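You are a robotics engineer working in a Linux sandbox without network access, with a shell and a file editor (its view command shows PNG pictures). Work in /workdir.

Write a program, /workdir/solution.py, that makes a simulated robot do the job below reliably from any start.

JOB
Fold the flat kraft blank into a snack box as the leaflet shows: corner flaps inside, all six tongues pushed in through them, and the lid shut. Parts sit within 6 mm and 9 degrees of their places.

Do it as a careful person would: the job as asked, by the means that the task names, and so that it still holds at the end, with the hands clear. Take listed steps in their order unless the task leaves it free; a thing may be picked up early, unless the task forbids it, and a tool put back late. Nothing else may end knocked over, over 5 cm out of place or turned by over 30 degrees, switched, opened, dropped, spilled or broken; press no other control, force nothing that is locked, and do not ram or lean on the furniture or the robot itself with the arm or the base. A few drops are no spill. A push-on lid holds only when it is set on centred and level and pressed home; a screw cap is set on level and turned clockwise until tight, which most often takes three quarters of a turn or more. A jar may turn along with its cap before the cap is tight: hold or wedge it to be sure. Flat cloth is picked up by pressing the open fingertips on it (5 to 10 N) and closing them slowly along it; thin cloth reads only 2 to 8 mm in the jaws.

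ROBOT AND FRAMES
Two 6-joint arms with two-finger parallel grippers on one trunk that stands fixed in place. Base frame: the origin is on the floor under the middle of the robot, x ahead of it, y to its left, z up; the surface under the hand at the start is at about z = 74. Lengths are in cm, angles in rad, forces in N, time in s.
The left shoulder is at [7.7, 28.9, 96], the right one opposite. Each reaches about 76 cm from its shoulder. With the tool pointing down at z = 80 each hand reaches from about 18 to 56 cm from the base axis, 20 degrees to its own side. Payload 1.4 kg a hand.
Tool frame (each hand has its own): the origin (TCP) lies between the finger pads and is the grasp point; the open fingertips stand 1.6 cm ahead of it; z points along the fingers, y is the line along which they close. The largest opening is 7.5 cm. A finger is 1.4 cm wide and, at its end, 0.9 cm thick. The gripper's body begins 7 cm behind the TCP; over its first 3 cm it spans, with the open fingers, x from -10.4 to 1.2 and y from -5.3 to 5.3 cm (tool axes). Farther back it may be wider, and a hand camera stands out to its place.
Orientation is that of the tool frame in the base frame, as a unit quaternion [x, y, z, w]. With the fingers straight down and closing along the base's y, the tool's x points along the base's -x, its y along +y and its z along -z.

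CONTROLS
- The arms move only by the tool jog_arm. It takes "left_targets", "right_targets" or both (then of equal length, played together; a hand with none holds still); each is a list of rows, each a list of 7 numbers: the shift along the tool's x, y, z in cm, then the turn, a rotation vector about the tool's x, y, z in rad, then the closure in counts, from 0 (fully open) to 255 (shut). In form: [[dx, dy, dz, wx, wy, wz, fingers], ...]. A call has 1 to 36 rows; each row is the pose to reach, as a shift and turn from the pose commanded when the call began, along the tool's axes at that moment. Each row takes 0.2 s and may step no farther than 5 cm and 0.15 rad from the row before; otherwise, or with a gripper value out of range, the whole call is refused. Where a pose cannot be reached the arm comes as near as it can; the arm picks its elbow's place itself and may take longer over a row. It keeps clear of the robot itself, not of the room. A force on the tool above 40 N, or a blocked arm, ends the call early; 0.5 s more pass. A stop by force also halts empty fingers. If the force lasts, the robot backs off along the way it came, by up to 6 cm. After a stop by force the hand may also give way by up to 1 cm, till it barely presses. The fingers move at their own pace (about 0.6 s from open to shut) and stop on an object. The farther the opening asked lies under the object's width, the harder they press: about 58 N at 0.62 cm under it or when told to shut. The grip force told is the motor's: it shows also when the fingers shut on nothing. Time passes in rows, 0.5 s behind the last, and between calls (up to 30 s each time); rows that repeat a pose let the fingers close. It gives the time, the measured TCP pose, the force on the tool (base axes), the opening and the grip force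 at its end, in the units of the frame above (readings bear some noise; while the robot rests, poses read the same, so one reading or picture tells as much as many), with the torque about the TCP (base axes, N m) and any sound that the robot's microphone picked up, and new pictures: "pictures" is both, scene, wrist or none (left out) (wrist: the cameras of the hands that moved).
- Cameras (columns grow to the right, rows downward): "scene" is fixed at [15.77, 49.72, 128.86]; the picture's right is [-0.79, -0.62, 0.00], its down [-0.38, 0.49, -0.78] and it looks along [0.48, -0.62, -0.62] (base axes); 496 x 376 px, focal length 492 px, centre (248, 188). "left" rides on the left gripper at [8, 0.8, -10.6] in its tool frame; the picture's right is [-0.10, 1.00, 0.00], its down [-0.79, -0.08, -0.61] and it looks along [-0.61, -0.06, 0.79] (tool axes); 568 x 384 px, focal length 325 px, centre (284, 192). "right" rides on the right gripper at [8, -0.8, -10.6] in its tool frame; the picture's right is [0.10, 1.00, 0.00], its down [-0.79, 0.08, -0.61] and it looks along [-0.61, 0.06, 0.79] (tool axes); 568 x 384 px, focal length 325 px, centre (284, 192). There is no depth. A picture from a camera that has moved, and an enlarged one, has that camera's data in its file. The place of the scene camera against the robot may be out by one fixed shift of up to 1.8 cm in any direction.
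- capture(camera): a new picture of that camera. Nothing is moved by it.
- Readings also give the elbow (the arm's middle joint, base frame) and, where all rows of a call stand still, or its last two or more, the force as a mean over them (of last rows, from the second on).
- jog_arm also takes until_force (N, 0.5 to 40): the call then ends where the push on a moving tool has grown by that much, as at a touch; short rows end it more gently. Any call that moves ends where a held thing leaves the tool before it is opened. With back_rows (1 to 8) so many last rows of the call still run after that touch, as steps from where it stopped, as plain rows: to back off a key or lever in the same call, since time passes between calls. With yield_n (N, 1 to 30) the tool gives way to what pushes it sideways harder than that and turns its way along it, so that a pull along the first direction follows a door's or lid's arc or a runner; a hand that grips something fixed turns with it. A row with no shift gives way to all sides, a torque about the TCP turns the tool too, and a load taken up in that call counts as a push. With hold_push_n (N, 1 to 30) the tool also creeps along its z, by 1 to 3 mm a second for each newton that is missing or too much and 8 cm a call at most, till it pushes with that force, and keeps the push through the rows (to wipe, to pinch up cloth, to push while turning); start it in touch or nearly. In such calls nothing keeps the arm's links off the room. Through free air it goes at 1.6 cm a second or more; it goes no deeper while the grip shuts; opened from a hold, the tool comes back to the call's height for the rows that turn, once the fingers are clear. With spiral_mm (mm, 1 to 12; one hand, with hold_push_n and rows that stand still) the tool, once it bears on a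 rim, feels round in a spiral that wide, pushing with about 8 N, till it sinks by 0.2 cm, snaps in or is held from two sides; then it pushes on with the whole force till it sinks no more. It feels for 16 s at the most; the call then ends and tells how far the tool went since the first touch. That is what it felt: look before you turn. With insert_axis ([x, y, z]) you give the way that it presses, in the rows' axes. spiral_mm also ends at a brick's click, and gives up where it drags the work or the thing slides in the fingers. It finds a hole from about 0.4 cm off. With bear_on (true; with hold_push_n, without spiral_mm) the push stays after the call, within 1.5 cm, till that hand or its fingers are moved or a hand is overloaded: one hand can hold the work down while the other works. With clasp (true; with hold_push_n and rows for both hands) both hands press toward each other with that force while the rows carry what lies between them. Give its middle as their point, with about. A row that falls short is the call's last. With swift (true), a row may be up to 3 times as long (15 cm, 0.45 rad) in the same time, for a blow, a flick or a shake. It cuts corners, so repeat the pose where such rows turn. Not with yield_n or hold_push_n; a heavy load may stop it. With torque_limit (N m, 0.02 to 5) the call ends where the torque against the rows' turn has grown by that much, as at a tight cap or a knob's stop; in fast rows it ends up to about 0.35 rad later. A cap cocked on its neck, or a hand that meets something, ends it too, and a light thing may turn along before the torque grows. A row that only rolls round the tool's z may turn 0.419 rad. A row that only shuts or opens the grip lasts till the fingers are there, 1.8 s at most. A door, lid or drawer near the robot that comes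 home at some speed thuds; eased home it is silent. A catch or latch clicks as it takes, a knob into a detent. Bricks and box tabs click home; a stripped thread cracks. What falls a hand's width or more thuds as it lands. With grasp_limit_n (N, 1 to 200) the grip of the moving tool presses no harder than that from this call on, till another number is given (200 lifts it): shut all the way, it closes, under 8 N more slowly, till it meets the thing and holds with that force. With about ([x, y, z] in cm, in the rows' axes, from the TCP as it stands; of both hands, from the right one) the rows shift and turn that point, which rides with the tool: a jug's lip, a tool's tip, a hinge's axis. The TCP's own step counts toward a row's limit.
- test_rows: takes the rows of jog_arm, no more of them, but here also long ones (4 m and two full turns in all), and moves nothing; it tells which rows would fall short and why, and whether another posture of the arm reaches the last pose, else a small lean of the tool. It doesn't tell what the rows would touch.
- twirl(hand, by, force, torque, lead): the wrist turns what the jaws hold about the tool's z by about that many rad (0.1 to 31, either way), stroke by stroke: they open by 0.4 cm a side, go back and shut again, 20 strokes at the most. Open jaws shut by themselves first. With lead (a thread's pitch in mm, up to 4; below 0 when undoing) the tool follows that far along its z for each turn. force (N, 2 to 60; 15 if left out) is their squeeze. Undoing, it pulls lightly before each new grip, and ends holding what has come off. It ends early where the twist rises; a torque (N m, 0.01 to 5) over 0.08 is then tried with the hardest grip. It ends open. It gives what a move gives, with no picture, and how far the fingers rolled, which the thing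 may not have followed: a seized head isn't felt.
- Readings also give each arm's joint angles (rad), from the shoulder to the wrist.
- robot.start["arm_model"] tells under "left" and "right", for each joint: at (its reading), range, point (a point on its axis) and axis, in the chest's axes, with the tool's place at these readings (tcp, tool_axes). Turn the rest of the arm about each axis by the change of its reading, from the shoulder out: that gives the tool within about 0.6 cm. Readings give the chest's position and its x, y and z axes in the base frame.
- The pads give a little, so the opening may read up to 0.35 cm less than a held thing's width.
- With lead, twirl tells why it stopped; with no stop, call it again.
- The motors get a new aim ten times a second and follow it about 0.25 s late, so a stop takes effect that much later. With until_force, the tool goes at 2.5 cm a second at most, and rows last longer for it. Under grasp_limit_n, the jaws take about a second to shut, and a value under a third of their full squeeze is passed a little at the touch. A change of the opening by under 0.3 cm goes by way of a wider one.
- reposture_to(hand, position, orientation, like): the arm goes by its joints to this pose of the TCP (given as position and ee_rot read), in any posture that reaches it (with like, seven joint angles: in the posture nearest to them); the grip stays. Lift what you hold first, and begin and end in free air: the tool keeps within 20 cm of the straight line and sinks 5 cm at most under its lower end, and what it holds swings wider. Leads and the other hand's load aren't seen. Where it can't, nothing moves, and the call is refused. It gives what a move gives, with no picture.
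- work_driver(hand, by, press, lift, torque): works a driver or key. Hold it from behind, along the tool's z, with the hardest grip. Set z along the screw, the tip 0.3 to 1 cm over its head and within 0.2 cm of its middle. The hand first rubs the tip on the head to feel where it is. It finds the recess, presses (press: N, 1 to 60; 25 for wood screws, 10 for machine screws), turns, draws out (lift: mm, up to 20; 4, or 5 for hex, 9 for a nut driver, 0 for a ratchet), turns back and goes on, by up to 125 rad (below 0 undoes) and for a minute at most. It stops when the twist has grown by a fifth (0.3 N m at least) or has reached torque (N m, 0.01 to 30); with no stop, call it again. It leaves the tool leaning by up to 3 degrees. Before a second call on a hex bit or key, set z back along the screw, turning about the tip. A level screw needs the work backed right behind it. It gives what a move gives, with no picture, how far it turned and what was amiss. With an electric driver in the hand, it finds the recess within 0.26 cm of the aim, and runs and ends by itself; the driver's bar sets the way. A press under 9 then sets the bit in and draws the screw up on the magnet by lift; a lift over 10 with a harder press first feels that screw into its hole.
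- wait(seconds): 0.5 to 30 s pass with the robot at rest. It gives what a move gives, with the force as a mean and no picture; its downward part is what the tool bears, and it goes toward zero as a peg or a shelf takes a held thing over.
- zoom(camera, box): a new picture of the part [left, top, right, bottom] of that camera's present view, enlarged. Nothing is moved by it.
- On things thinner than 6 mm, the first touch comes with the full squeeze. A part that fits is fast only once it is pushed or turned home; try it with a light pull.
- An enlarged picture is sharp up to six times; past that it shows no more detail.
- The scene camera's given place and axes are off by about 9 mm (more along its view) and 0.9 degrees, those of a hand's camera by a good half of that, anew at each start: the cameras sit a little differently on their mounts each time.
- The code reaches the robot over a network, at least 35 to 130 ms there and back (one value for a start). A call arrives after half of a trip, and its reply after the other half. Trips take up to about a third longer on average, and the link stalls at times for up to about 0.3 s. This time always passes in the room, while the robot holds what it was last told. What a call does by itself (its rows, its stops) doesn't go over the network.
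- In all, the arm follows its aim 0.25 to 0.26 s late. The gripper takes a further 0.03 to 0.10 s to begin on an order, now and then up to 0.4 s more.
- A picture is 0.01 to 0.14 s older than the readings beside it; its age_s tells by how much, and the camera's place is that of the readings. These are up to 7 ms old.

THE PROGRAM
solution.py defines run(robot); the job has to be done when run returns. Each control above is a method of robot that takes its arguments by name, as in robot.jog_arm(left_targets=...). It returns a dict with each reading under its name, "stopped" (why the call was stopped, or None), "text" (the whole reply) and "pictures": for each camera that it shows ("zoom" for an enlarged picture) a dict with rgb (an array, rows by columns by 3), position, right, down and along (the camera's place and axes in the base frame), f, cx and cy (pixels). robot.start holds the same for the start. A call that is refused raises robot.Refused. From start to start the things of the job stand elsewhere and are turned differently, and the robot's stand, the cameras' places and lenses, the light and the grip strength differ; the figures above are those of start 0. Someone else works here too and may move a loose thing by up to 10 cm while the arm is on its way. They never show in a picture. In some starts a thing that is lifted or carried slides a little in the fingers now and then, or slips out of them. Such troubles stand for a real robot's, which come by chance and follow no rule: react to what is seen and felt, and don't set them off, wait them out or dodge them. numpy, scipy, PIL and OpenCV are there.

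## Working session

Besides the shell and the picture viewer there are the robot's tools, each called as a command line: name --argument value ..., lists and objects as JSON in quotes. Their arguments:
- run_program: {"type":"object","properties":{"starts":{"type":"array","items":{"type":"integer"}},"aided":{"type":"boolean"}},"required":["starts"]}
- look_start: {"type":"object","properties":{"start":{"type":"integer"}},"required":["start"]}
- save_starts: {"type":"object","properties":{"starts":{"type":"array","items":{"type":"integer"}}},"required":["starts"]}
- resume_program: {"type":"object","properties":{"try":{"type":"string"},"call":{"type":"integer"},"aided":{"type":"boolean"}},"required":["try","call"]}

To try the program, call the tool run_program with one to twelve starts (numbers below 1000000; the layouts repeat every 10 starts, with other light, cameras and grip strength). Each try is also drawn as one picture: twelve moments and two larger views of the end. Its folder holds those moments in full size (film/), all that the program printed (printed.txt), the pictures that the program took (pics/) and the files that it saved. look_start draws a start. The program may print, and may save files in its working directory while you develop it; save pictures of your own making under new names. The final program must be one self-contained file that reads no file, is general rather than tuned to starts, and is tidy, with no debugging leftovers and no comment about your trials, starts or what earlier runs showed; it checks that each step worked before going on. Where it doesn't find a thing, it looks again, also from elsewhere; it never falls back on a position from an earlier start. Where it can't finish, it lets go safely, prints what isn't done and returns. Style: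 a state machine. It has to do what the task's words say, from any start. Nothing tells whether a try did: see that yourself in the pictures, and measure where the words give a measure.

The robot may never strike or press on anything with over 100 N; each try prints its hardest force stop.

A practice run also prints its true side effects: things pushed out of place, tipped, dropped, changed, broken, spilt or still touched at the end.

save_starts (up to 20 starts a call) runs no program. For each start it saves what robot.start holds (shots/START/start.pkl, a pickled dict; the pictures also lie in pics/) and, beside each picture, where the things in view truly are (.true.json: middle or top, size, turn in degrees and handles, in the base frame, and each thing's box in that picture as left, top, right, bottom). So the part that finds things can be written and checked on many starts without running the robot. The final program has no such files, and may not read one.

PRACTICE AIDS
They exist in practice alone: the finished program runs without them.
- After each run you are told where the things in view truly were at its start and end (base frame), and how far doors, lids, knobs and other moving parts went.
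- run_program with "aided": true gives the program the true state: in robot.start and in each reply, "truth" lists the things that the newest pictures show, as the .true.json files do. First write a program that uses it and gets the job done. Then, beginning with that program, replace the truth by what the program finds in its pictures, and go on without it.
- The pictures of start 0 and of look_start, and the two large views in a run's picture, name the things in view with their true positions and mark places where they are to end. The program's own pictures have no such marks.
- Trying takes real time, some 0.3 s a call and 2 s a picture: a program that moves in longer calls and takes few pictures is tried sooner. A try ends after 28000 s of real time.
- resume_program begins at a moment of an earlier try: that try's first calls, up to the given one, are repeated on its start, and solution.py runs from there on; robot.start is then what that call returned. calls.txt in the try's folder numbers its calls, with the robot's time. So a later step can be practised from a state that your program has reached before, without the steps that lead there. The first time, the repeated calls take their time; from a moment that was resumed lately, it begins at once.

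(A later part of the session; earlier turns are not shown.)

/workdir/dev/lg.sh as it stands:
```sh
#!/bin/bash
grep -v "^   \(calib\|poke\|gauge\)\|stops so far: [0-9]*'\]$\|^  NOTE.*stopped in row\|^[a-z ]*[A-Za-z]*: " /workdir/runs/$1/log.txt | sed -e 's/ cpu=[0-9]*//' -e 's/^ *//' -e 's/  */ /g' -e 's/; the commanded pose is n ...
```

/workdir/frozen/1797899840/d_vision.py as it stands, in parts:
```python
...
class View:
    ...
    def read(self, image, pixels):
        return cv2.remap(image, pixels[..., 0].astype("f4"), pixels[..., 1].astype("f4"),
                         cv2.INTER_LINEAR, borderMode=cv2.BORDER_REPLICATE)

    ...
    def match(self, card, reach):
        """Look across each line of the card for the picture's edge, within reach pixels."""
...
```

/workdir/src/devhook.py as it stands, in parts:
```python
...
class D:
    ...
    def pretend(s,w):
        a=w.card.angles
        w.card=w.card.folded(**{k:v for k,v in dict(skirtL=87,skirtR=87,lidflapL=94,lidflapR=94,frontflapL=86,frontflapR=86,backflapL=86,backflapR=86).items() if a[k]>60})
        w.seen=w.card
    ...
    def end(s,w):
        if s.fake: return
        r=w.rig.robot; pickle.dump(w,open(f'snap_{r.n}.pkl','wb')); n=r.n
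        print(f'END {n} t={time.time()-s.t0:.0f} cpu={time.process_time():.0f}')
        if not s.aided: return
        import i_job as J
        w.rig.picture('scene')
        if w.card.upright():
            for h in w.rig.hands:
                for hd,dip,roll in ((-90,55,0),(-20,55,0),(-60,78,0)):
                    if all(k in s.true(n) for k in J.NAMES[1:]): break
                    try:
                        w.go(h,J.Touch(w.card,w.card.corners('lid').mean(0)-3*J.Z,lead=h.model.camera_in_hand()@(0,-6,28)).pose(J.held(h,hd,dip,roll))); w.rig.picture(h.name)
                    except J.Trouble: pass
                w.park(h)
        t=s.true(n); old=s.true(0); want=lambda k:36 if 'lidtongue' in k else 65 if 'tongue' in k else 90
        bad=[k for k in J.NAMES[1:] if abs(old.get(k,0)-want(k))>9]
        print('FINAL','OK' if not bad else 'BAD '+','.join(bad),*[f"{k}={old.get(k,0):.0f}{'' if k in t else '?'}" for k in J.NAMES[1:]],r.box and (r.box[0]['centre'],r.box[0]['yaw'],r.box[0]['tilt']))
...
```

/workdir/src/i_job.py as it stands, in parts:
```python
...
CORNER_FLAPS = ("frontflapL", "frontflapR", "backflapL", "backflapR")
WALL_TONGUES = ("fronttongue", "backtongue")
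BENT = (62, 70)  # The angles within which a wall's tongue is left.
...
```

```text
truly, at the end (base frame, cm): kraft snack box middle [46.0, 8.6, 74.0], turned -178.0 degrees; kraft snack box right lid tongue middle [38.7, 12.1, 78.5], turned to 38.7 degrees (shut 36.0, open 0.0); kraft snack box lid lip middle [45.7, 14.7, 78.9], turned to 83.3 degrees (shut 90.0, open 0.0); kraft snack box right lid skirt middle [38.5, 8.3, 79.0], turned to 90.1 degrees (shut 90.0, open 0.0); kraft snack box front wall middle [45.8, 14.4, 77.2], turned to 88.7 degrees (shut 90.0, open 0.0); kraft snack box right wall middle [39.1, 8.3, 77.1], turned to 90.2 degrees (shut 90.0, open 0.0); kraft snack box lid middle [46.0, 8.7, 80.4], turned to 91.3 degrees (shut 90.0, open 0.0); large gold collar middle [48.5, -35.0, 75.7], turned -90.0 degrees; kraft snack box right back corner flap middle [39.4, 4.3, 76.9], turned to 89.6 degrees (shut 90.0, open 0.0); kraft snack box left lid corner flap middle [53.1, 13.3, 78.8], turned to 92.2 degrees (shut 90.0, open 0.0); kraft snack box left lid tongue middle [53.0, 12.7, 78.5], turned to 38.2 degrees (shut 36.0, open 0.0); kraft snack box left lid skirt middle [53.5, 8.9, 79.0], turned to 89.9 degrees (shut 90.0, open 0.0); kraft snack box back wall middle [46.2, 2.8, 77.3], turned to 89.0 degrees (shut 90.0, open 0.0); kraft tape roll middle [59.5, 29.5, 75.8], turned -90.0 degrees; tower base middle [49.5, -54.5, 75.7], turned -90.0 degrees; tape dispenser middle [62.4, 46.0, 78.5], turned -90.0 degrees
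truly, parts that move: kraft snack box left front tongue turns from 65 (shut) to 0 (open) degrees: -0 at the start, -0 to 84.7 on the way, 61.8 at the end; kraft snack box left front corner flap turns from 90 (shut) to 0 (open) degrees: -0 at the start, -0 to 151.4 on the way, 89.6 at the end; kraft snack box left wall turns from 90 (shut) to 0 (open) degrees: 12 at the start, 12 to 137.6 on the way, 90 at the end; kraft snack box left lid skirt turns from 90 (shut) to 0 (open) degrees: 12 at the start, 12 to 149.3 on the way, 89.9 at the end; kraft snack box left lid tongue turns from 36 (shut) to 0 (open) degrees: -0 at the start, -0 to 87.2 on the way, 38.2 at the end; kraft snack box left back tongue turns from 65 (shut) to 0 (open) degrees: -0 at the start, -0 to 87.9 on the way, 67.2 at the end; kraft snack box left back corner flap turns from 90 (shut) to 0 (open) degrees: 0 at the start, 0 to 143.3 on the way, 89.4 at the end; kraft snack box left lid corner flap turns from 90 (shut) to 0 (open) degrees: -0 at the start, -0.1 to 155.8 on the way, 92.2 at the end

start 86: the program ran to its end; ended at 1780 s after 956 calls; force stops 0; side effects: none; picture: runs/082_start86/film.png
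truly, at the start (base frame, cm): kraft snack box middle [52.7, -11.2, 74.0], turned 24.0 degrees; kraft snack box left lid corner flap middle [34.0, 8.1, 74.3], turned to -0.0 degrees (shut 90.0, open 0.0); kraft snack box left lid tongue middle [35.4, 4.8, 74.4], turned to -0.0 degrees (shut 36.0, open 0.0); kraft snack box left lid skirt middle [37.2, 1.5, 74.3], turned to 12.0 degrees (shut 90.0, open 0.0); kraft snack box left back tongue middle [40.5, -12.4, 75.0], turned to -0.0 degrees (shut 65.0, open 0.0); kraft snack box left front tongue middle [43.7, -19.5, 75.0], turned to -0.0 degrees (shut 65.0, open 0.0); kraft snack box lid lip middle [42.3, 11.9, 74.4], turned to 12.0 degrees (shut 90.0, open 0.0); kraft snack box left wall middle [43.7, -15.2, 74.7], turned to 12.0 degrees (shut 90.0, open 0.0); kraft snack box lid middle [45.3, 5.2, 74.0], turned to -0.0 degrees (shut 90.0, open 0.0); kraft snack box left front corner flap middle [47.4, -23.0, 74.7], turned to -0.0 degrees (shut 90.0, open 0.0); kraft snack box left back corner flap middle [41.5, -6.9, 74.0], turned to 0.0 degrees (shut 90.0, open 0.0); kraft snack box right lid corner flap middle [50.6, 15.6, 74.3], turned to -0.0 degrees (shut 90.0, open 0.0); kraft snack box right lid tongue middle [52.2, 12.4, 74.4], turned to -0.0 degrees (shut 36.0, open 0.0); kraft snack box back wall middle [49.0, -3.1, 74.0], turned to -0.0 degrees (shut 90.0, open 0.0); large gold collar middle [48.5, -35.0, 75.7], turned -90.0 degrees; kraft snack box right lid skirt middle [53.5, 8.9, 74.3], turned to 12.0 degrees (shut 90.0, open 0.0)
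truly, at the end (base frame, cm): kraft snack box middle [47.5, 8.4, 74.0], turned -176.0 degrees; kraft snack box right lid tongue middle [39.9, 11.7, 78.5], turned to 35.4 degrees (shut 36.0, open 0.0); kraft snack box lid lip middle [47.1, 14.5, 78.9], turned to 83.4 degrees (shut 90.0, open 0.0); kraft snack box right lid skirt middle [39.9, 7.9, 79.0], turned to 85.7 degrees (shut 90.0, open 0.0); kraft snack box front wall middle [47.1, 14.2, 77.2], turned to 88.6 degrees (shut 90.0, open 0.0); kraft snack box right wall middle [40.7, 8.0, 77.1], turned to 90.1 degrees (shut 90.0, open 0.0); kraft snack box lid middle [47.5, 8.5, 80.4], turned to 91.3 degrees (shut 90.0, open 0.0); large gold collar middle [48.5, -35.0, 75.7], turned -90.0 degrees; kraft snack box right back corner flap middle [41.1, 3.9, 76.9], turned to 89.4 degrees (shut 90.0, open 0.0); kraft snack box left lid corner flap middle [54.5, 13.4, 78.8], turned to 92.3 degrees (shut 90.0, open 0.0); kraft snack box left lid tongue middle [54.4, 12.7, 78.6], turned to 35.6 degrees (shut 36.0, open 0.0); kraft snack box left lid skirt middle [55.0, 9.0, 79.0], turned to 90.6 degrees (shut 90.0, open 0.0); kraft snack box back wall middle [47.9, 2.7, 77.3], turned to 89.0 degrees (shut 90.0, open 0.0); kraft tape roll middle [59.5, 29.5, 75.8], turned -90.0 degrees; tower base middle [49.5, -54.5, 75.7], turned -90.0 degrees; tape dispenser middle [62.4, 46.0, 78.5], turned -90.0 degrees
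truly, parts that move: kraft snack box left lid corner flap turns from 90 (shut) to 0 (open) degrees: -0 at the start, -0.1 to 157.1 on the way, 92.3 at the end; kraft snack box left lid tongue turns from 36 (shut) to 0 (open) degrees: -0 at the start, -0 to 75.5 on the way, 35.6 at the end; kraft snack box left lid skirt turns from 90 (shut) to 0 (open) degrees: 12 at the start, 12 to 156.5 on the way, 90.6 at the end; kraft snack box left back tongue turns from 65 (shut) to 0 (open) degrees: -0 at the start, -0 to 103.9 on the way, 64.4 at the end; kraft snack box left front tongue turns from 65 (shut) to 0 (open) degrees: -0 at the start, -0 to 90.2 on the way, 64.1 at the end; kraft snack box lid lip turns from 90 (shut) to 0 (open) degrees: 12 at the start, 0 to 91.6 on the way, 83.4 at the end; kraft snack box left wall turns from 90 (shut) to 0 (open) degrees: 12 at the start, 12 to 137.7 on the way, 90.1 at the end; kraft snack box lid turns from 90 (shut) to 0 (open) degrees: -0 at the start, -7.3 to 91.3 on the way, 91.3 at the end

start 87: the program ran to its end; ended at 1683 s after 904 calls; force stops 0; side effects: none; picture: runs/082_start87/film.png
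truly, at the start (base frame, cm): kraft snack box middle [44.6, -4.2, 74.0], turned -1.0 degrees; kraft snack box left lid skirt middle [36.1, 13.9, 74.3], turned to 12.0 degrees (shut 90.0, open 0.0); kraft snack box left lid tongue middle [35.9, 17.7, 74.4], turned to -0.0 degrees (shut 36.0, open 0.0); kraft snack box left front corner flap middle [34.7, -12.6, 74.7], turned to -0.0 degrees (shut 90.0, open 0.0); kraft snack box left front tongue middle [32.9, -7.8, 75.0], turned to -0.0 degrees (shut 65.0, open 0.0); kraft snack box left lid corner flap middle [36.1, 21.2, 74.3], turned to -0.0 degrees (shut 90.0, open 0.0); kraft snack box left back corner flap middle [36.3, 4.5, 74.0], turned to 0.0 degrees (shut 90.0, open 0.0); kraft snack box left back tongue middle [33.1, 0.0, 75.0], turned to -0.0 degrees (shut 65.0, open 0.0); kraft snack box left wall middle [34.7, -4.0, 74.7], turned to 11.9 degrees (shut 90.0, open 0.0); kraft snack box lid middle [45.0, 13.7, 74.0], turned to -0.0 degrees (shut 90.0, open 0.0); kraft snack box front wall middle [44.3, -13.0, 74.7], turned to 11.8 degrees (shut 90.0, open 0.0); kraft snack box lid lip middle [45.2, 21.0, 74.4], turned to 12.0 degrees (shut 90.0, open 0.0); kraft snack box back wall middle [44.8, 4.7, 74.0], turned to -0.0 degrees (shut 90.0, open 0.0); large gold collar middle [43.5, -30.0, 75.7], turned -90.0 degrees; kraft snack box right lid skirt middle [54.0, 13.5, 74.3], turned to 12.0 degrees (shut 90.0, open 0.0); kraft snack box right lid tongue middle [54.4, 17.2, 74.4], turned to -0.0 degrees (shut 36.0, open 0.0)
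truly, at the end (base frame, cm): large gold collar middle [43.5, -30.0, 75.7], turned -90.0 degrees; kraft snack box right lid tongue middle [40.6, 10.3, 78.5], turned to 45.1 degrees (shut 36.0, open 0.0); kraft snack box lid lip middle [47.6, 12.9, 78.9], turned to 83.1 degrees (shut 90.0, open 0.0); kraft snack box right lid skirt middle [40.3, 6.5, 79.0], turned to 90.5 degrees (shut 90.0, open 0.0); kraft snack box front wall middle [47.6, 12.6, 77.2], turned to 88.6 degrees (shut 90.0, open 0.0); kraft snack box right wall middle [41.0, 6.5, 77.1], turned to 90.0 degrees (shut 90.0, open 0.0); kraft snack box lid middle [47.9, 6.9, 80.4], turned to 91.3 degrees (shut 90.0, open 0.0); kraft snack box right back corner flap middle [41.3, 2.5, 76.9], turned to 89.4 degrees (shut 90.0, open 0.0); kraft snack box left lid corner flap middle [55.0, 11.6, 78.8], turned to 91.3 degrees (shut 90.0, open 0.0); kraft snack box left lid tongue middle [55.0, 11.0, 78.5], turned to 40.2 degrees (shut 36.0, open 0.0); kraft tape roll middle [54.5, 34.5, 75.8], turned -90.0 degrees; kraft snack box left lid skirt middle [55.5, 7.2, 79.0], turned to 86.0 degrees (shut 90.0, open 0.0); kraft snack box back wall middle [48.1, 1.1, 77.3], turned to 89.0 degrees (shut 90.0, open 0.0); tower base middle [44.5, -49.5, 75.7], turned -90.0 degrees; small gold collar middle [61.0, -32.5, 75.5], turned -90.0 degrees; wide hub middle [66.5, 37.0, 79.9], turned -90.0 degrees
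truly, parts that move: kraft snack box left lid skirt turns from 90 (shut) to 0 (open) degrees: 12 at the start, 12 to 146.5 on the way, 86 at the end; kraft snack box left lid tongue turns from 36 (shut) to 0 (open) degrees: -0 at the start, -0 to 93.8 on the way, 40.2 at the end; kraft snack box left front corner flap turns from 90 (shut) to 0 (open) degrees: -0 at the start, -0.2 to 150.6 on the way, 89.9 at the end; kraft snack box left front tongue turns from 65 (shut) to 0 (open) degrees: -0 at the start, -0 to 95.3 on the way, 68.1 at the end; kraft snack box left lid corner flap turns from 90 (shut) to 0 (open) degrees: -0 at the start, -0.1 to 157.1 on the way, 91.3 at the end; kraft snack box left back corner flap turns from 90 (shut) to 0 (open) degrees: 0 at the start, 0 to 147.7 on the way, 89.8 at the end; kraft snack box left back tongue turns from 65 (shut) to 0 (open) degrees: -0 at the start, -0 to 95.1 on the way, 69.7 at the end; kraft snack box left wall turns from 90 (shut) to 0 (open) degrees: 11.9 at the start, 11.8 to 137.3 on the way, 90.3 at the end

start 88: the program ran to its end; ended at 1778 s after 958 calls; force stops 0; side effects: none; picture: runs/082_start88/film.png
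truly, at the start (base frame, cm): kraft snack box middle [51.2, -1.0, 74.0], turned 6.0 degrees; kraft snack box left lid tongue middle [39.9, 19.7, 74.4], turned to -0.0 degrees (shut 36.0, open 0.0); kraft snack box left lid skirt middle [40.5, 16.0, 74.3], turned to 12.0 degrees (shut 90.0, open 0.0); kraft snack box left lid corner flap middle [39.7, 23.3, 74.3], turned to -0.0 degrees (shut 90.0, open 0.0); kraft snack box left front corner flap middle [42.4, -10.5, 74.7], turned to -0.0 degrees (shut 90.0, open 0.0); kraft snack box left front tongue middle [40.1, -6.0, 75.0], turned to -0.0 degrees (shut 65.0, open 0.0); kraft snack box left back corner flap middle [42.0, 6.6, 74.0], turned to 0.0 degrees (shut 90.0, open 0.0); large gold collar middle [48.5, -25.0, 75.7], turned -90.0 degrees; kraft snack box lid middle [49.5, 16.9, 74.0], turned to -0.0 degrees (shut 90.0, open 0.0); kraft snack box lid lip middle [48.7, 24.1, 74.4], turned to 12.0 degrees (shut 90.0, open 0.0); kraft snack box left back tongue middle [39.3, 1.8, 75.0], turned to -0.0 degrees (shut 65.0, open 0.0); kraft snack box left wall middle [41.4, -2.0, 74.7], turned to 12.0 degrees (shut 90.0, open 0.0); kraft snack box front wall middle [52.0, -9.7, 74.7], turned to 12.0 degrees (shut 90.0, open 0.0); kraft snack box back wall middle [50.3, 7.9, 74.0], turned to -0.0 degrees (shut 90.0, open 0.0); kraft snack box right lid skirt middle [58.4, 17.7, 74.3], turned to 12.0 degrees (shut 90.0, open 0.0); kraft snack box right lid tongue middle [58.3, 21.5, 74.4], turned to -0.0 degrees (shut 36.0, open 0.0)
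truly, at the end (base frame, cm): kraft snack box lid lip middle [42.5, 9.4, 78.9], turned to 83.3 degrees (shut 90.0, open 0.0); kraft snack box right lid tongue middle [35.8, 6.1, 78.5], turned to 43.7 degrees (shut 36.0, open 0.0); large gold collar middle [48.5, -25.0, 75.7], turned -90.0 degrees; kraft snack box front wall middle [42.6, 9.1, 77.2], turned to 89.0 degrees (shut 90.0, open 0.0); kraft snack box right lid skirt middle [35.9, 2.4, 79.0], turned to 91.3 degrees (shut 90.0, open 0.0); kraft snack box lid middle [43.3, 3.4, 80.4], turned to 91.6 degrees (shut 90.0, open 0.0); kraft snack box left lid corner flap middle [50.0, 8.7, 78.8], turned to 93.9 degrees (shut 90.0, open 0.0); kraft snack box right wall middle [36.5, 2.5, 77.1], turned to 90.3 degrees (shut 90.0, open 0.0); kraft snack box left lid tongue middle [49.9, 8.1, 78.5], turned to 42.3 degrees (shut 36.0, open 0.0); kraft snack box right back corner flap middle [37.2, -1.6, 76.9], turned to 89.8 degrees (shut 90.0, open 0.0); kraft snack box back wall middle [44.1, -2.3, 77.3], turned to 88.7 degrees (shut 90.0, open 0.0); kraft snack box left lid skirt middle [50.8, 4.4, 79.0], turned to 91.3 degrees (shut 90.0, open 0.0); tower base middle [49.5, -44.5, 75.7], turned -90.0 degrees; kraft tape roll middle [59.5, 39.5, 75.8], turned -90.0 degrees; small gold collar middle [66.0, -27.5, 75.5], turned -90.0 degrees; thumb nut middle [67.0, -41.5, 75.8], turned 90.0 degrees
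truly, parts that move: kraft snack box left lid tongue turns from 36 (shut) to 0 (open) degrees: -0 at the start, -0 to 71.5 on the way, 42.3 at the end; kraft snack box left lid skirt turns from 90 (shut) to 0 (open) degrees: 12 at the start, 12 to 151.5 on the way, 91.3 at the end; kraft snack box left lid corner flap turns from 90 (shut) to 0 (open) degrees: -0 at the start, -0.1 to 160.4 on the way, 93.9 at the end; kraft snack box left front corner flap turns from 90 (shut) to 0 (open) degrees: -0 at the start, -0 to 154.2 on the way, 89.7 at the end; kraft snack box left front tongue turns from 65 (shut) to 0 (open) degrees: -0 at the start, -0 to 86.9 on the way, 66.3 at the end; kraft snack box left back corner flap turns from 90 (shut) to 0 (open) degrees: 0 at the start, 0 to 145.8 on the way, 89.4 at the end; kraft snack box lid turns from 90 (shut) to 0 (open) degrees: -0 at the start, -6.5 to 91.7 on the way, 91.6 at the end; kraft snack box lid lip turns from 90 (shut) to 0 (open) degrees: 12 at the start, -0.2 to 91.1 on the way, 83.3 at the end

start 89: the program ran to its end; ended at 1923 s after 1045 calls; force stops 0; side effects: none; picture: runs/082_start89/film.png
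truly, at the start (base frame, cm): kraft snack box middle [45.8, -3.4, 74.0], turned -21.0 degrees; kraft snack box left back tongue middle [36.4, 4.5, 75.0], turned to -0.0 degrees (shut 65.0, open 0.0); kraft snack box left wall middle [36.6, 0.2, 74.7], turned to 12.0 degrees (shut 90.0, open 0.0); kraft snack box left front tongue middle [33.6, -2.8, 75.0], turned to -0.0 degrees (shut 65.0, open 0.0); kraft snack box left back corner flap middle [41.0, 7.6, 74.0], turned to 0.0 degrees (shut 90.0, open 0.0); kraft snack box left lid skirt middle [44.0, 16.6, 74.3], turned to 12.0 degrees (shut 90.0, open 0.0); kraft snack box left front corner flap middle [33.7, -7.9, 74.7], turned to -0.0 degrees (shut 90.0, open 0.0); kraft snack box back wall middle [49.0, 4.9, 74.0], turned to -0.0 degrees (shut 90.0, open 0.0); kraft snack box left lid tongue middle [45.0, 20.2, 74.4], turned to -0.0 degrees (shut 36.0, open 0.0); kraft snack box lid middle [52.3, 13.4, 74.0], turned to -0.0 degrees (shut 90.0, open 0.0); kraft snack box left lid corner flap middle [46.5, 23.4, 74.3], turned to -0.0 degrees (shut 90.0, open 0.0); kraft snack box front wall middle [42.6, -11.6, 74.7], turned to 12.0 degrees (shut 90.0, open 0.0); large gold collar middle [43.5, -25.0, 75.7], turned -90.0 degrees; kraft snack box right back corner flap middle [56.7, 1.5, 74.0], turned to 0.0 degrees (shut 90.0, open 0.0); kraft snack box lid lip middle [54.9, 20.2, 74.4], turned to 12.0 degrees (shut 90.0, open 0.0); kraft snack box right wall middle [54.9, -7.0, 74.7], turned to 12.0 degrees (shut 90.0, open 0.0)
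truly, at the end (base frame, cm): large gold collar middle [43.5, -25.0, 75.7], turned -90.0 degrees; kraft snack box right lid tongue middle [39.4, 12.2, 78.5], turned to 41.5 degrees (shut 36.0, open 0.0); kraft snack box lid lip middle [46.3, 15.2, 78.9], turned to 83.1 degrees (shut 90.0, open 0.0); kraft snack box right lid skirt middle [39.3, 8.4, 79.0], turned to 89.9 degrees (shut 90.0, open 0.0); kraft snack box front wall middle [46.3, 14.8, 77.2], turned to 88.7 degrees (shut 90.0, open 0.0); kraft snack box right wall middle [40.0, 8.5, 77.1], turned to 90.3 degrees (shut 90.0, open 0.0); kraft snack box lid middle [46.8, 9.2, 80.4], turned to 91.3 degrees (shut 90.0, open 0.0); kraft snack box right back corner flap middle [40.5, 4.4, 76.9], turned to 89.9 degrees (shut 90.0, open 0.0); kraft snack box left lid corner flap middle [53.8, 14.2, 78.8], turned to 91.3 degrees (shut 90.0, open 0.0); kraft snack box left lid tongue middle [53.8, 13.5, 78.5], turned to 38.5 degrees (shut 36.0, open 0.0); tower base middle [44.5, -44.5, 75.7], turned -90.0 degrees; kraft snack box left lid skirt middle [54.5, 9.8, 79.0], turned to 85.7 degrees (shut 90.0, open 0.0); kraft snack box back wall middle [47.4, 3.4, 77.3], turned to 89.0 degrees (shut 90.0, open 0.0); kraft tape roll middle [54.5, 39.5, 75.8], turned -90.0 degrees; small gold collar middle [61.0, -27.5, 75.5], turned -90.0 degrees; thumb nut middle [62.0, -41.5, 75.8], turned 90.0 degrees
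truly, parts that move: kraft snack box left back tongue turns from 65 (shut) to 0 (open) degrees: -0 at the start, -0 to 92 on the way, 66.7 at the end; kraft snack box left wall turns from 90 (shut) to 0 (open) degrees: 12 at the start, 12 to 138.3 on the way, 90.3 at the end; kraft snack box left front tongue turns from 65 (shut) to 0 (open) degrees: -0 at the start, -0 to 89.4 on the way, 66.5 at the end; kraft snack box left back corner flap turns from 90 (shut) to 0 (open) degrees: 0 at the start, 0 to 152.4 on the way, 89.9 at the end; kraft snack box left lid skirt turns from 90 (shut) to 0 (open) degrees: 12 at the start, 12 to 148.4 on the way, 85.7 at the end; kraft snack box left front corner flap turns from 90 (shut) to 0 (open) degrees: -0 at the start, -0.1 to 151.1 on the way, 90 at the end; kraft snack box back wall turns from 90 (shut) to 0 (open) degrees: -0 at the start, -1.4 to 91 on the way, 89 at the end; kraft snack box left lid tongue turns from 36 (shut) to 0 (open) degrees: -0 at the start, -0 to 72.4 on the way, 38.5 at the end
```

```bash
cd /workdir; for d in runs/082_start8*; do echo "== $d"; grep -E "TROUBLE|pressed|rimmed|press_rim|FINAL|SEEN" $d/log.txt | awk '/TROUBLE/{print;next} /pressed/{p=1} p' | cut -c1-330 | sed -e 's/ t=[0-9]*//; s/ cpu=[0-9]*//; s/lidtongue/lt/g; s/fronttongue/ft/g; s/backtongue/bt/g; s/frontflap/ff/g; s/backflap/bf/g; s/lidflap/lf/g; s/skirt/sk/g' | grep -v STATE; done
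```

```text
== runs/082_start80
   pressed lid=91.3 lip=83.7 skL=84.0 skR=90.6 ltL=32.4 ltR=26.8 box=[47.2, 7.1] -179 t0 
  SEEN 900 (635, 720) [47.   2.6] -177.6 floor=4(89) front=84(89) lid=92 lfL=98(92) ltL=38(33) ltR=42(27)
   rimmed lid=91.3 lip=83.3 skL=84.0 skR=90.6 ltL=35.6 ltR=?  
  SEEN 931 (570, 683) [47.   2.6] -177.6 floor=6(89) front=83(89) lfL=98(92)
   rimmed lid=91.3 lip=83.4 skL=91.4 skR=90.5 ltL=43.6 ltR=? box=[47.2, 7.2] -178 t0 
  SEEN 962 (564, 687) [47.   2.7] -177.0 floor=6(89) front=83(89) ffL=93(90) skL=85(91) lfL=98(95) ltL=38(44)
   rimmed lid=91.3 lip=83.3 skL=91.3 skR=91.2 ltL=43.9 ltR=40.3 box=[47.3, 7.3] -178 t0 
  SEEN 992 (552, 665) [47.1  2.8] -177.1 floor=5(89) front=82(89) wallL=94(90) skL=86(91) lfL=98(94) ltL=38(44) ffR=87(90) lfR=90(93)
FINAL OK floor=89 front=89 lid=91 lip=83 wallL=90 ffL=90? bfL=89 skL=91 lfL=94 ftL=64? btL=64? ltL=44 wallR=90 ffR=90 bfR=91 skR=91 lfR=93 ftR=67? btR=68? ltR=40 ([47.3, 7.3, 74.0], -178.0, 0)
== runs/082_start81
   pressed lid=91.3 lip=83.7 skL=90.1 skR=90.4 ltL=26.5 ltR=? box=[50.3, 7.2] -178 t0 
  SEEN 827 (557, 644) [50.5  2.1] -177.4 floor=84(89) front=81(89) lip=89(84) lfL=95(91) ltL=40(27) wallR=85(90)
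   rimmed lid=91.3 lip=83.4 skL=90.1 skR=90.4 ltL=38.1 ltR=?  
  SEEN 858 (530, 589) [50.5  2. ] -177.5 floor=84(89) front=82(89) lip=85(83) lfL=95(92) wallR=84(90) bfR=95(90)
   rimmed lid=91.3 lip=83.3 skL=90.0 skR=90.3 ltL=38.2 ltR=?  
  SEEN 889 (588, 647) [50.5  2.1] -176.8 floor=83(89) front=83(89) lfL=95(92) wallR=83(90) bfR=95(90)
   rimmed lid=91.3 lip=83.3 skL=90.0 skR=90.3 ltL=38.2 ltR=37.5  
  SEEN 920 (604, 667) [50.6  2.2] -176.9 floor=84(89) front=82(89) lfL=95(92) wallR=83(90) bfR=96(90)
FINAL OK floor=89 front=89 lid=91 lip=83 wallL=90 ffL=90? bfL=90 skL=90 lfL=92 ftL=67? btL=69? ltL=38 wallR=90 ffR=90 bfR=90 skR=90 lfR=92 ftR=73? btR=69? ltR=38 ([50.3, 7.2, 74.0], -178.0, 0)
== runs/082_start82
   pressed lid=91.3 lip=83.7 skL=90.8 skR=89.8 ltL=26.1 ltR=29.8 box=[50.3, 7.3] -179 t0 
  SEEN 803 (557, 629) [50.6  3. ] -176.8 floor=83(89) front=83(89) ltL=40(27) wallR=85(90) bfR=93(90) ltR=40(30)
   rimmed lid=91.3 lip=83.4 skL=90.8 skR=89.7 ltL=35.2 ltR=?  
  SEEN 834 (604, 672) [50.8  3.1] -176.8 floor=84(89) front=82(89) ltL=40(35) wallR=84(90)
   rimmed lid=91.2 lip=83.4 skL=90.7 skR=89.7 ltL=36.5 ltR=?  
  SEEN 867 (577, 649) [50.8  3. ] -176.2 floor=84(89) front=82(89) wallL=86(90) skL=84(91) ltL=40(36) wallR=84(90)
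   rimmed lid=91.3 lip=83.3 skL=90.7 skR=89.8 ltL=37.2 ltR=35.5  
  SEEN 898 (548, 627) [50.8  3.2] -176.3 floor=84(89) front=81(89) lip=81(83) wallL=85(90) skL=84(91) wallR=84(90) bfR=93(90)
   rimmed lid=91.3 lip=83.3 skL=90.6 skR=89.8 ltL=37.4 ltR=?  
  SEEN 929 (554, 638) [50.9  3.1] -176.2 floor=84(89) front=82(89) lip=83 wallL=85(90) skL=83(91) wallR=84(90) bfR=93(90)
FINAL OK floor=89 front=89 lid=91 lip=83 wallL=90 ffL=90? bfL=90 skL=91 lfL=93 ftL=66? btL=70? ltL=37 wallR=90 ffR=90 bfR=90 skR=90 lfR=92 ftR=67? btR=65? ltR=36 ([50.1, 7.5, 74.0], -178.0, 0)
== runs/082_start83
   pressed lid=91.3 lip=83.7 skL=90.8 skR=90.1 ltL=26.3 ltR=? box=[46.8, 6.5] -177 t1 
  SEEN 815 (456, 509) [47.4  1.5] -176.1 floor=79(89) lip=83 ltL=36(27)
   rimmed lid=91.3 lip=83.6 skL=90.8 skR=90.1 ltL=29.2 ltR=?  
  SEEN 846 (473, 545) [47.5  1.5] -176.0 floor=77(89) front=92(89) ltL=36(29)
   rimmed lid=91.3 lip=83.4 skL=90.7 skR=90.0 ltL=32.4 ltR=?  
  SEEN 877 (474, 550) [47.5  1.6] -175.8 floor=76(89) front=94(89) ltL=36(32)
   rimmed lid=91.3 lip=83.4 skL=90.7 skR=90.2 ltL=33.1 ltR=33.4 box=[47.0, 6.7] -176 t0 
  SEEN 908 (511, 588) [47.6  1.6] -175.8 floor=76(89) front=94(89)
FINAL OK floor=89 front=89 lid=91 lip=83 wallL=90 ffL=90? bfL=90 skL=91 lfL=92 ftL=64? btL=68? ltL=33 wallR=90 ffR=90 bfR=90 skR=90 lfR=92 ftR=68? btR=71? ltR=33 ([47.0, 6.7, 74.0], -176.0, 0)
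== runs/082_start84
   pressed lid=91.3 lip=83.7 skL=90.8 skR=89.9 ltL=26.5 ltR=33.7 box=[50.1, 8.7] -177 t0 
  SEEN 928 (673, 776) [49.9  3.3] -176.5 wallL=84(90) lfL=96(92) ltL=42(27) wallR=84(90) lfR=94(91) ltR=42(34)
   rimmed lid=91.3 lip=83.4 skL=90.8 skR=89.9 ltL=35.7 ltR=? box=[50.0, 8.7] -176 t0 
  SEEN 959 (676, 768) [49.9  3.2] -176.5 wallL=84(90) lfL=96(92) ltL=42(36) wallR=84(90) bfR=92(90)
   rimmed lid=91.3 lip=83.3 skL=90.7 skR=89.8 ltL=38.4 ltR=39.6  
  SEEN 990 (716, 815) [49.7  3.3] -175.4 wallL=84(90) skL=60(91) lfL=96(93) ltL=42(38) wallR=84(90) bfR=93(90)
   rimmed lid=91.3 lip=83.2 skL=90.7 skR=89.8 ltL=40.3 ltR=39.6  
  SEEN 1022 (695, 805) [49.6  3.4] -174.7 wallL=84(90) skL=59(91) lfL=96(93) wallR=84(90) bfR=93(90)
   rimmed lid=91.3 lip=83.2 skL=90.6 skR=89.7 ltL=41.1 ltR=?  
  SEEN 1053 (705, 814) [49.5  3.4] -174.5 wallL=84(90) skL=59(91) lfL=96(93) wallR=84(90) bfR=94(90)
   rimmed lid=91.3 lip=83.2 skL=90.6 skR=89.7 ltL=41.5 ltR=? box=[49.4, 9.0] -173 t0 
  SEEN 1085 (697, 813) [49.6  3.6] -173.3 wallL=84(90) skL=60(91) lfL=96(93) wallR=84(90) bfR=94(90)
   rimmed lid=91.3 lip=83.2 skL=90.5 skR=89.6 ltL=41.9 ltR=40.7 box=[49.1, 9.1] -173 t0 
  SEEN 1117 (645, 757) [49.4  3.7] -172.6 wallL=84(90) skL=86(90) lfL=96(93) wallR=84(90) bfR=94(90)
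   rimmed lid=91.3 lip=83.2 skL=90.5 skR=89.7 ltL=42.2 ltR=41.1  
  SEEN 1147 (669, 767) [49.5  3.7] -172.7 skL=86(90) lfL=96(93) wallR=84(90) bfR=95(90)
FINAL OK floor=89 front=89 lid=91 lip=83 wallL=90 ffL=90? bfL=89 skL=90 lfL=93 ftL=70? btL=69? ltL=42 wallR=90 ffR=90 bfR=90 skR=90 lfR=92 ftR=70? btR=66? ltR=41 ([49.1, 9.1, 74.0], -173.0, 0)
== runs/082_start85
   pressed lid=91.3 lip=83.7 skL=90.0 skR=90.1 ltL=25.9 ltR=26.4 box=[46.1, 8.5] -179 t0 
  SEEN 823 (633, 730) [46.6  3. ] -178.2 wallL=85(90) lfL=97(91) ftL=65(62) ltL=44(26) wallR=84(90) ftR=64(67) ltR=39(27)
   rimmed lid=91.3 lip=83.5 skL=90.0 skR=90.0 ltL=36.6 ltR=?  
  SEEN 854 (659, 748) [46.7  3. ] -178.0 wallL=85(90) lfL=97(92) ltL=44(37) wallR=84(90)
   rimmed lid=91.3 lip=83.3 skL=90.0 skR=90.0 ltL=37.6 ltR=?  
  SEEN 885 (646, 749) [46.6  3. ] -177.3 wallL=84(90) skL=84(90) lfL=97(92) ltL=44(38) wallR=85(90) bfR=96(90)
   rimmed lid=91.3 lip=83.3 skL=89.9 skR=90.1 ltL=38.2 ltR=38.7  
  SEEN 918 (659, 743) [46.7  3.1] -177.5 wallL=84(90) skL=84(90) lfL=97(92) ltL=44(38) wallR=84(90) ffR=104(90) bfR=97(90)
FINAL OK floor=89 front=89 lid=91 lip=83 wallL=90 ffL=90? bfL=89 skL=90 lfL=92 ftL=62? btL=67? ltL=38 wallR=90 ffR=90 bfR=90 skR=90 lfR=92 ftR=67? btR=71? ltR=39 ([46.0, 8.6, 74.0], -178.0, 0)
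== runs/082_start86
   pressed lid=91.3 lip=83.7 skL=90.2 skR=90.2 ltL=25.8 ltR=25.7 box=[47.5, 8.2] -178 t0 
  SEEN 814 (493, 569) [47.1  3.7] -175.5 floor=85(89) lid=93 lip=83 lfL=94(91) ltL=36(26) wallR=88(90) btR=67(69) ltR=37(26)
   rimmed lid=91.3 lip=83.4 skL=90.2 skR=90.2 ltL=33.1 ltR=?  
  SEEN 845 (479, 525) [47.2  3.3] -175.3 floor=84(89) front=81(89) ltL=36(33)
   rimmed lid=91.3 lip=83.4 skL=90.7 skR=90.1 ltL=34.8 ltR=? box=[47.4, 8.5] -176 t0 
  SEEN 879 (475, 523) [47.2  3.4] -175.0 floor=84(89) front=81(89)
   rimmed lid=91.3 lip=83.4 skL=90.6 skR=91.0 ltL=35.3 ltR=35.4  
  SEEN 909 (482, 524) [47.3  3.4] -175.1 floor=84(89) front=81(89)
   rimmed lid=91.3 lip=83.4 skL=90.6 skR=85.7 ltL=35.6 ltR=?  
  SEEN 941 (488, 528) [47.4  3.4] -175.1 floor=84(89) front=81(89) skR=89(86)
FINAL OK floor=89 front=89 lid=91 lip=83 wallL=90 ffL=90? bfL=89 skL=91 lfL=92 ftL=64? btL=64? ltL=36 wallR=90 ffR=90 bfR=89 skR=86 lfR=92 ftR=67? btR=69? ltR=35 ([47.4, 8.5, 74.0], -176.0, 0)
== runs/082_start87
   pressed lid=91.5 lip=83.7 skL=84.4 skR=90.6 ltL=40.1 ltR=25.6 box=[48.0, 6.9] -178 t1 
  SEEN 793 (647, 745) [47.3  1.8] -177.3 lid=92 wallL=84(90) bfL=94(90) ltL=44(40) wallR=85(90) lfR=97(91) ltR=45(26)
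   rimmed lid=91.5 lip=83.2 skL=84.4 skR=90.5 ltL=40.2 ltR=?  
  SEEN 826 (666, 767) [47.3  1.7] -177.2 bfL=94(90) ltL=44(40) wallR=84(90)
   rimmed lid=91.3 lip=83.1 skL=86.1 skR=90.5 ltL=40.2 ltR=? box=[47.8, 6.9] -177 t0 
  SEEN 857 (669, 762) [47.2  1.7] -176.6 wallL=84(90) bfL=94(90) ltL=44(40) wallR=84(90)
   rimmed lid=91.3 lip=83.1 skL=86.0 skR=90.5 ltL=40.2 ltR=45.1  
  SEEN 887 (659, 768) [47.2  1.7] -176.8 bfL=94(90) ltL=44(40) wallR=84(90) lfR=97(94)
FINAL BAD ltR floor=89 front=89 lid=91 lip=83 wallL=90 ffL=90? bfL=90 skL=86 lfL=91 ftL=68? btL=70? ltL=40 wallR=90 ffR=90 bfR=89 skR=90 lfR=94 ftR=68? btR=69? ltR=45 ([47.8, 6.9, 74.0], -177.0, 0)
== runs/082_start88
   pressed lid=91.3 lip=83.6 skL=84.3 skR=90.3 ltL=31.8 ltR=26.9 box=[47.4, 6.4] -179 t0 
  SEEN 849 (657, 749) [47.   1.2] -178.1 wallL=84(90) lfL=96(91) ltL=34(32) wallR=84(90) bfR=92(90) ftR=64(66) btR=67(70) ltR=39(28)
   rimmed lid=91.3 lip=83.4 skL=84.3 skR=90.3 ltL=33.3 ltR=?  
  SEEN 881 (660, 741) [47.2  1.2] -178.1 wallL=84(90) lfL=96(91) wallR=84(90)
TROUBLE 891 a move ended early: time_s: 1665.0 left_position: [55.96, 8.83, 80.16] left_ee_rot: [0.598, 0.743, -0.22, 0.206] left_force: [8.7, -0.9, 0.0] left_moment: [-0.06, 0.04, -0.1] left_opening: 0.0 left_gr < press_rim press play
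  SEEN 909 (619, 692) [44.1 -1.9] -171.5 wallL=85(90) skL=90 ltL=34(42) wallR=83(90) bfR=93(90)
TROUBLE 927 a move ended early: time_s: 1729.3 left_position: [30.34, 3.02, 81.17] left_ee_rot: [0.316, 0.861, 0.013, 0.4] left_force: [1.6, -1.5, -1.6] left_moment: [-0.01, 0.06, -0.02] left_opening: 0.0 left_gr < press_rim withdraw move play
  SEEN 941 (544, 630) [43.7 -1.8] -171.7 ltL=34(42) wallR=84(90) bfR=93(90)
FINAL OK floor=89 front=89 lid=92 lip=83 wallL=90 ffL=90? bfL=89 skL=91 lfL=94 ftL=66? btL=70? ltL=42 wallR=90 ffR=90 bfR=90 skR=91 lfR=94 ftR=66? btR=70? ltR=44 ([43.4, 3.4, 74.0], -172.0, 0)
== runs/082_start89
   pressed lid=91.3 lip=83.6 skL=84.1 skR=89.8 ltL=33.9 ltR=27.6 box=[47.5, 8.8] -178 t0 
  SEEN 934 (559, 663) [47.1  3. ] -176.1 floor=84(89) lip=84 lfL=95(91) ltL=38(34) wallR=86(90) lfR=94(91) ltR=41(28)
   rimmed lid=91.3 lip=83.3 skL=84.0 skR=89.8 ltL=34.6 ltR=?  
  SEEN 965 (585, 650) [47.1  2.9] -176.2 floor=84(89) front=81(89) lfL=95(91) ltL=38(35) wallR=90
   rimmed lid=91.3 lip=83.2 skL=85.8 skR=89.7 ltL=38.5 ltR=? box=[46.8, 9.1] -175 t0 
  SEEN 997 (537, 608) [47.1  2.9] -175.4 floor=84(89) front=81(89) lfL=95(92)
   rimmed lid=91.3 lip=83.1 skL=85.7 skR=89.9 ltL=38.5 ltR=41.5  
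  SEEN 1028 (574, 646) [47.1  2.9] -175.6 floor=84(89) front=81(89) lfL=95(91)
FINAL OK floor=89 front=89 lid=91 lip=83 wallL=90 ffL=90? bfL=90 skL=86 lfL=91 ftL=66? btL=67? ltL=38 wallR=90 ffR=90 bfR=90 skR=90 lfR=93 ftR=68? btR=62? ltR=42 ([46.8, 9.1, 74.0], -175.0, 0)
```

```bash
cd /workdir; python3 - <<'E'
import glob,re
for d in sorted(glob.glob('runs/07[5-9]_*')+glob.glob('runs/082_*')):
    try: L=open(d+'/log.txt').read().split('\n')
    except: continue
    fin=[l for l in L if l.startswith('FINAL')]
    if not fin: continue
    f=dict(re.findall(r'(\w+)=(\d+)',fin[0]))
    g={}
    for l in L:
        m=re.match(r'\s+GAUGE (lidtongue\w) (\S+) (\S+)',l)
        if m: g.setdefault(m[1],[]).append('%.0f/%s'%(float(m[2]),m[3]))
    un=[re.sub(r'lidtongue','lt',' '.join(re.findall(r'(?:lidtongue|skirt)\w=\S+',l))).replace('skirt','sk') for l in L if l.strip().startswith('unpoked')]
    print(d[5:],fin[0].split()[1],'R',g.get('lidtongueR'),f['lidtongueR'],'sk',f['skirtR'],'| L',g.get('lidtongueL'),f['lidtongueL'],'sk',f['skirtL'],'|',*un)
E
```

```text
076_start30 BAD R ['40/45.7'] 35 sk 91 | L ['44/54.1'] 41 sk 90 |Traceback (most recent call last):
  File "<stdin>", line 13, in <module>
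KeyError: 'lidtongueR'
```

```bash
cd /workdir; cat > dev/lt.py <<'E'
import glob,re,sys
for d in sorted(sum((glob.glob('runs/'+p) for p in sys.argv[1:]),[])):
    try: L=open(d+'/log.txt').read().split('\n')
    except: continue
    fin=[l for l in L if l.startswith('FINAL')]
    if not fin: continue
    f=dict(re.findall(r'(\w+)=(\d+)',fin[0]))
    if 'lidtongueR' not in f: continue
    g={}
    for l in L:
        m=re.match(r'\s+GAUGE (lidtongue\w) (\S+) (\S+)',l)
        if m: g.setdefault(m[1],[]).append('%.0f/%s'%(float(m[2]),m[3]))
    un=[re.sub(r'lidtongue','lt',' '.join(re.findall(r'(?:lidtongue|skirt)\w=\S+',l))).replace('skirt','sk') for l in L if l.strip().startswith('unpoked')]
    print(d[5:].replace('_start','/'),fin[0].split()[1],'R',*g.get('lidtongueR',''),'>',f['lidtongueR'],'sk',f['skirtR'],'| L',*g.get('lidtongueL',''),'>',f['lidtongueL'],'sk',f['skirtL'],'|',*un)
E
python3 dev/lt.py '07[7-9]_*' '082_*'
```

```text
077/40 OK R 38/41.9 > 33 sk 90 | L 36/43.0 > 34 sk 86 |
077/41 BAD R 36/44.9 > 35 sk 90 | L 34/39.8 > 32 sk 89 |
077/42 OK R 36/43.3 > 34 sk 88 | L 36/40.5 > 28 sk 89 |
077/43 OK R 40/47.3 > 36 sk 90 | L 34/40.4 > 34 sk 85 |
077/44 BAD R 38/44.0 > 20 sk 91 | L 36/40.1 > 40 sk 86 |
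077/45 BAD R 40/48.3 > 47 sk 90 | L 42/41.5 > 42 sk 89 |
077/46 BAD R 36/40.0 > 40 sk 91 | L 36/43.8 > 44 sk 88 |
077/47 BAD R 36/40.5 > 41 sk 78 | L 42/50.0 > 39 sk 88 |
077/48 OK R 38/41.5 > 38 sk 82 | L 36/38.8 > 37 sk 82 |
077/49 OK R 36/43.0 > 34 sk 90 | L 42/46.0 > 36 sk 85 |
078/50 OK R 40/45.4 > 36 sk 90 | L 38/44.3 > 35 sk 90 | skR=89.9 ltR=45.3 skL=90.1 ltL=44.2
078/51 BAD R 38/44.4 > 34 sk 90 | L 38/39.4 > 32 sk 91 | skR=89.8 ltR=44.1 skL=90.9 ltL=39.5
078/52 OK R 42/50.8 > 41 sk 90 | L 34/40.5 > 37 sk 82 | skR=90.8 ltR=51.9 skL=83.3 ltL=39.3
078/53 OK R 42/48.9 > 38 sk 90 | L 34/42.0 > 36 sk 84 | skR=90.8 ltR=48.8 skL=84.3 ltL=41.9
078/54 OK R 38/47.6 > 37 sk 90 | L 38/44.7 > 35 sk 90 | skR=90.1 ltR=47.5 skL=89.8 ltL=44.8
078/55 OK R 42/50.8 > 41 sk 88 | L 38/40.2 > 35 sk 83 | skR=90.8 ltR=52.2 skL=86.0 ltL=41.3
078/56 OK R 38/41.3 > 33 sk 90 | L 40/41.7 > 33 sk 91 | skR=90.8 ltR=41.2 skL=90.8 ltL=41.9
078/57 OK R 34/41.1 > 33 sk 90 | L 34/45.3 > 36 sk 91 | skR=89.5 ltR=41.0 skL=90.9 ltL=45.4
078/58 OK R 34/40.8 > 33 sk 90 | L 42/53.8 > 43 sk 82 | skR=90.4 ltR=40.6 skL=82.5 ltL=53.8
078/59 OK R 36/42.5 > 33 sk 90 | L 38/39.4 > 34 sk 84 | skR=90.1 ltR=41.7 skL=85.4 ltL=40.1
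079/60 OK R 40/41.3 > 33 sk 90 | L 36/43.3 > 34 sk 91 | skR=88.0 ltR=41.0 skL=90.8 ltL=43.3
079/61 OK R 36/41.7 > 33 sk 91 | L 38/43.5 > 34 sk 90 | skR=90.4 ltR=41.5 skL=88.5 ltL=43.5
079/62 OK R 30/42.4 > 34 sk 89 | L 44/54.1 > 43 sk 89 | skR=90.4 ltR=42.4 skL=90.9 ltL=54.1
079/63 OK R 38/45.3 > 36 sk 90 | L 40/46.7 > 37 sk 91 | skR=90.8 ltR=45.2 skL=90.8 ltL=46.9
079/64 OK R 40/46.5 > 36 sk 90 | L 38/46.3 > 36 sk 91 | skR=90.5 ltR=46.2 skL=89.8 ltL=45.9
079/65 OK R 40/42.5 > 33 sk 90 | L 36/41.9 > 33 sk 91 | skR=90.0 ltR=42.5 skL=89.6 ltL=41.5
079/66 OK R 44/48.3 > 38 sk 90 | L 40/45.0 > 35 sk 90 | skR=90.4 ltR=48.2 skL=90.8 ltL=45.2
079/67 OK R 40/48.5 > 37 sk 90 | L 38/42.2 > 33 sk 91 | skR=89.6 ltR=48.4 skL=90.4 ltL=42.0
079/68 OK R 38/41.7 > 33 sk 90 | L 36/51.1 > 40 sk 86 | skR=89.9 ltR=41.5 skL=90.8 ltL=51.3
079/69 OK R 38/41.7 > 32 sk 90 | L 42/45.9 > 35 sk 91 | skR=89.1 ltR=41.5 skL=89.9 ltL=45.8
082/80 OK R 42/48.6 > 40 sk 91 | L 38/42.4 > 44 sk 91 | skR=84.9 ltR=47.0 skL=89.7 ltL=42.8
082/81 OK R 38/42.0 > 38 sk 90 | L 40/48.7 > 38 sk 90 | skR=90.5 ltR=41.3 skL=90.7 ltL=48.7
082/82 OK R 40/43.2 > 36 sk 90 | L 40/44.7 > 37 sk 91 | skR=90.8 ltR=43.2 skL=81.8 ltL=44.3
082/83 OK R 40/42.1 > 33 sk 90 | L 36/36.3 > 33 sk 91 | skR=89.3 ltR=41.9 skL=80.9 ltL=36.0
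082/84 OK R 42/50.9 > 41 sk 90 | L 42/46.4 > 42 sk 90 | skR=88.9 ltR=50.7 skL=90.9 ltL=45.8
082/85 OK R 38/47.3 > 39 sk 90 | L 44/46.8 > 38 sk 90 | skR=89.8 ltR=47.3 skL=89.9 ltL=46.7
082/86 OK R 36/40.8 > 35 sk 86 | L 36/41.8 > 36 sk 91 | skR=89.9 ltR=40.2 skL=89.7 ltL=41.9
082/87 BAD R 46/53.0 > 45 sk 90 | L 44/50.9 > 40 sk 86 | skR=90.8 ltR=51.9 skL=90.8 ltL=51.0
082/88 OK R 38/51.9 > 44 sk 91 | L 34/39.1 > 42 sk 91 | skR=89.7 ltR=51.4 skL=85.4 ltL=39.6
082/89 OK R 40/49.0 > 42 sk 90 | L 38/40.3 > 38 sk 86 | skR=89.3 ltR=49.2 skL=89.2 ltL=40.4
```

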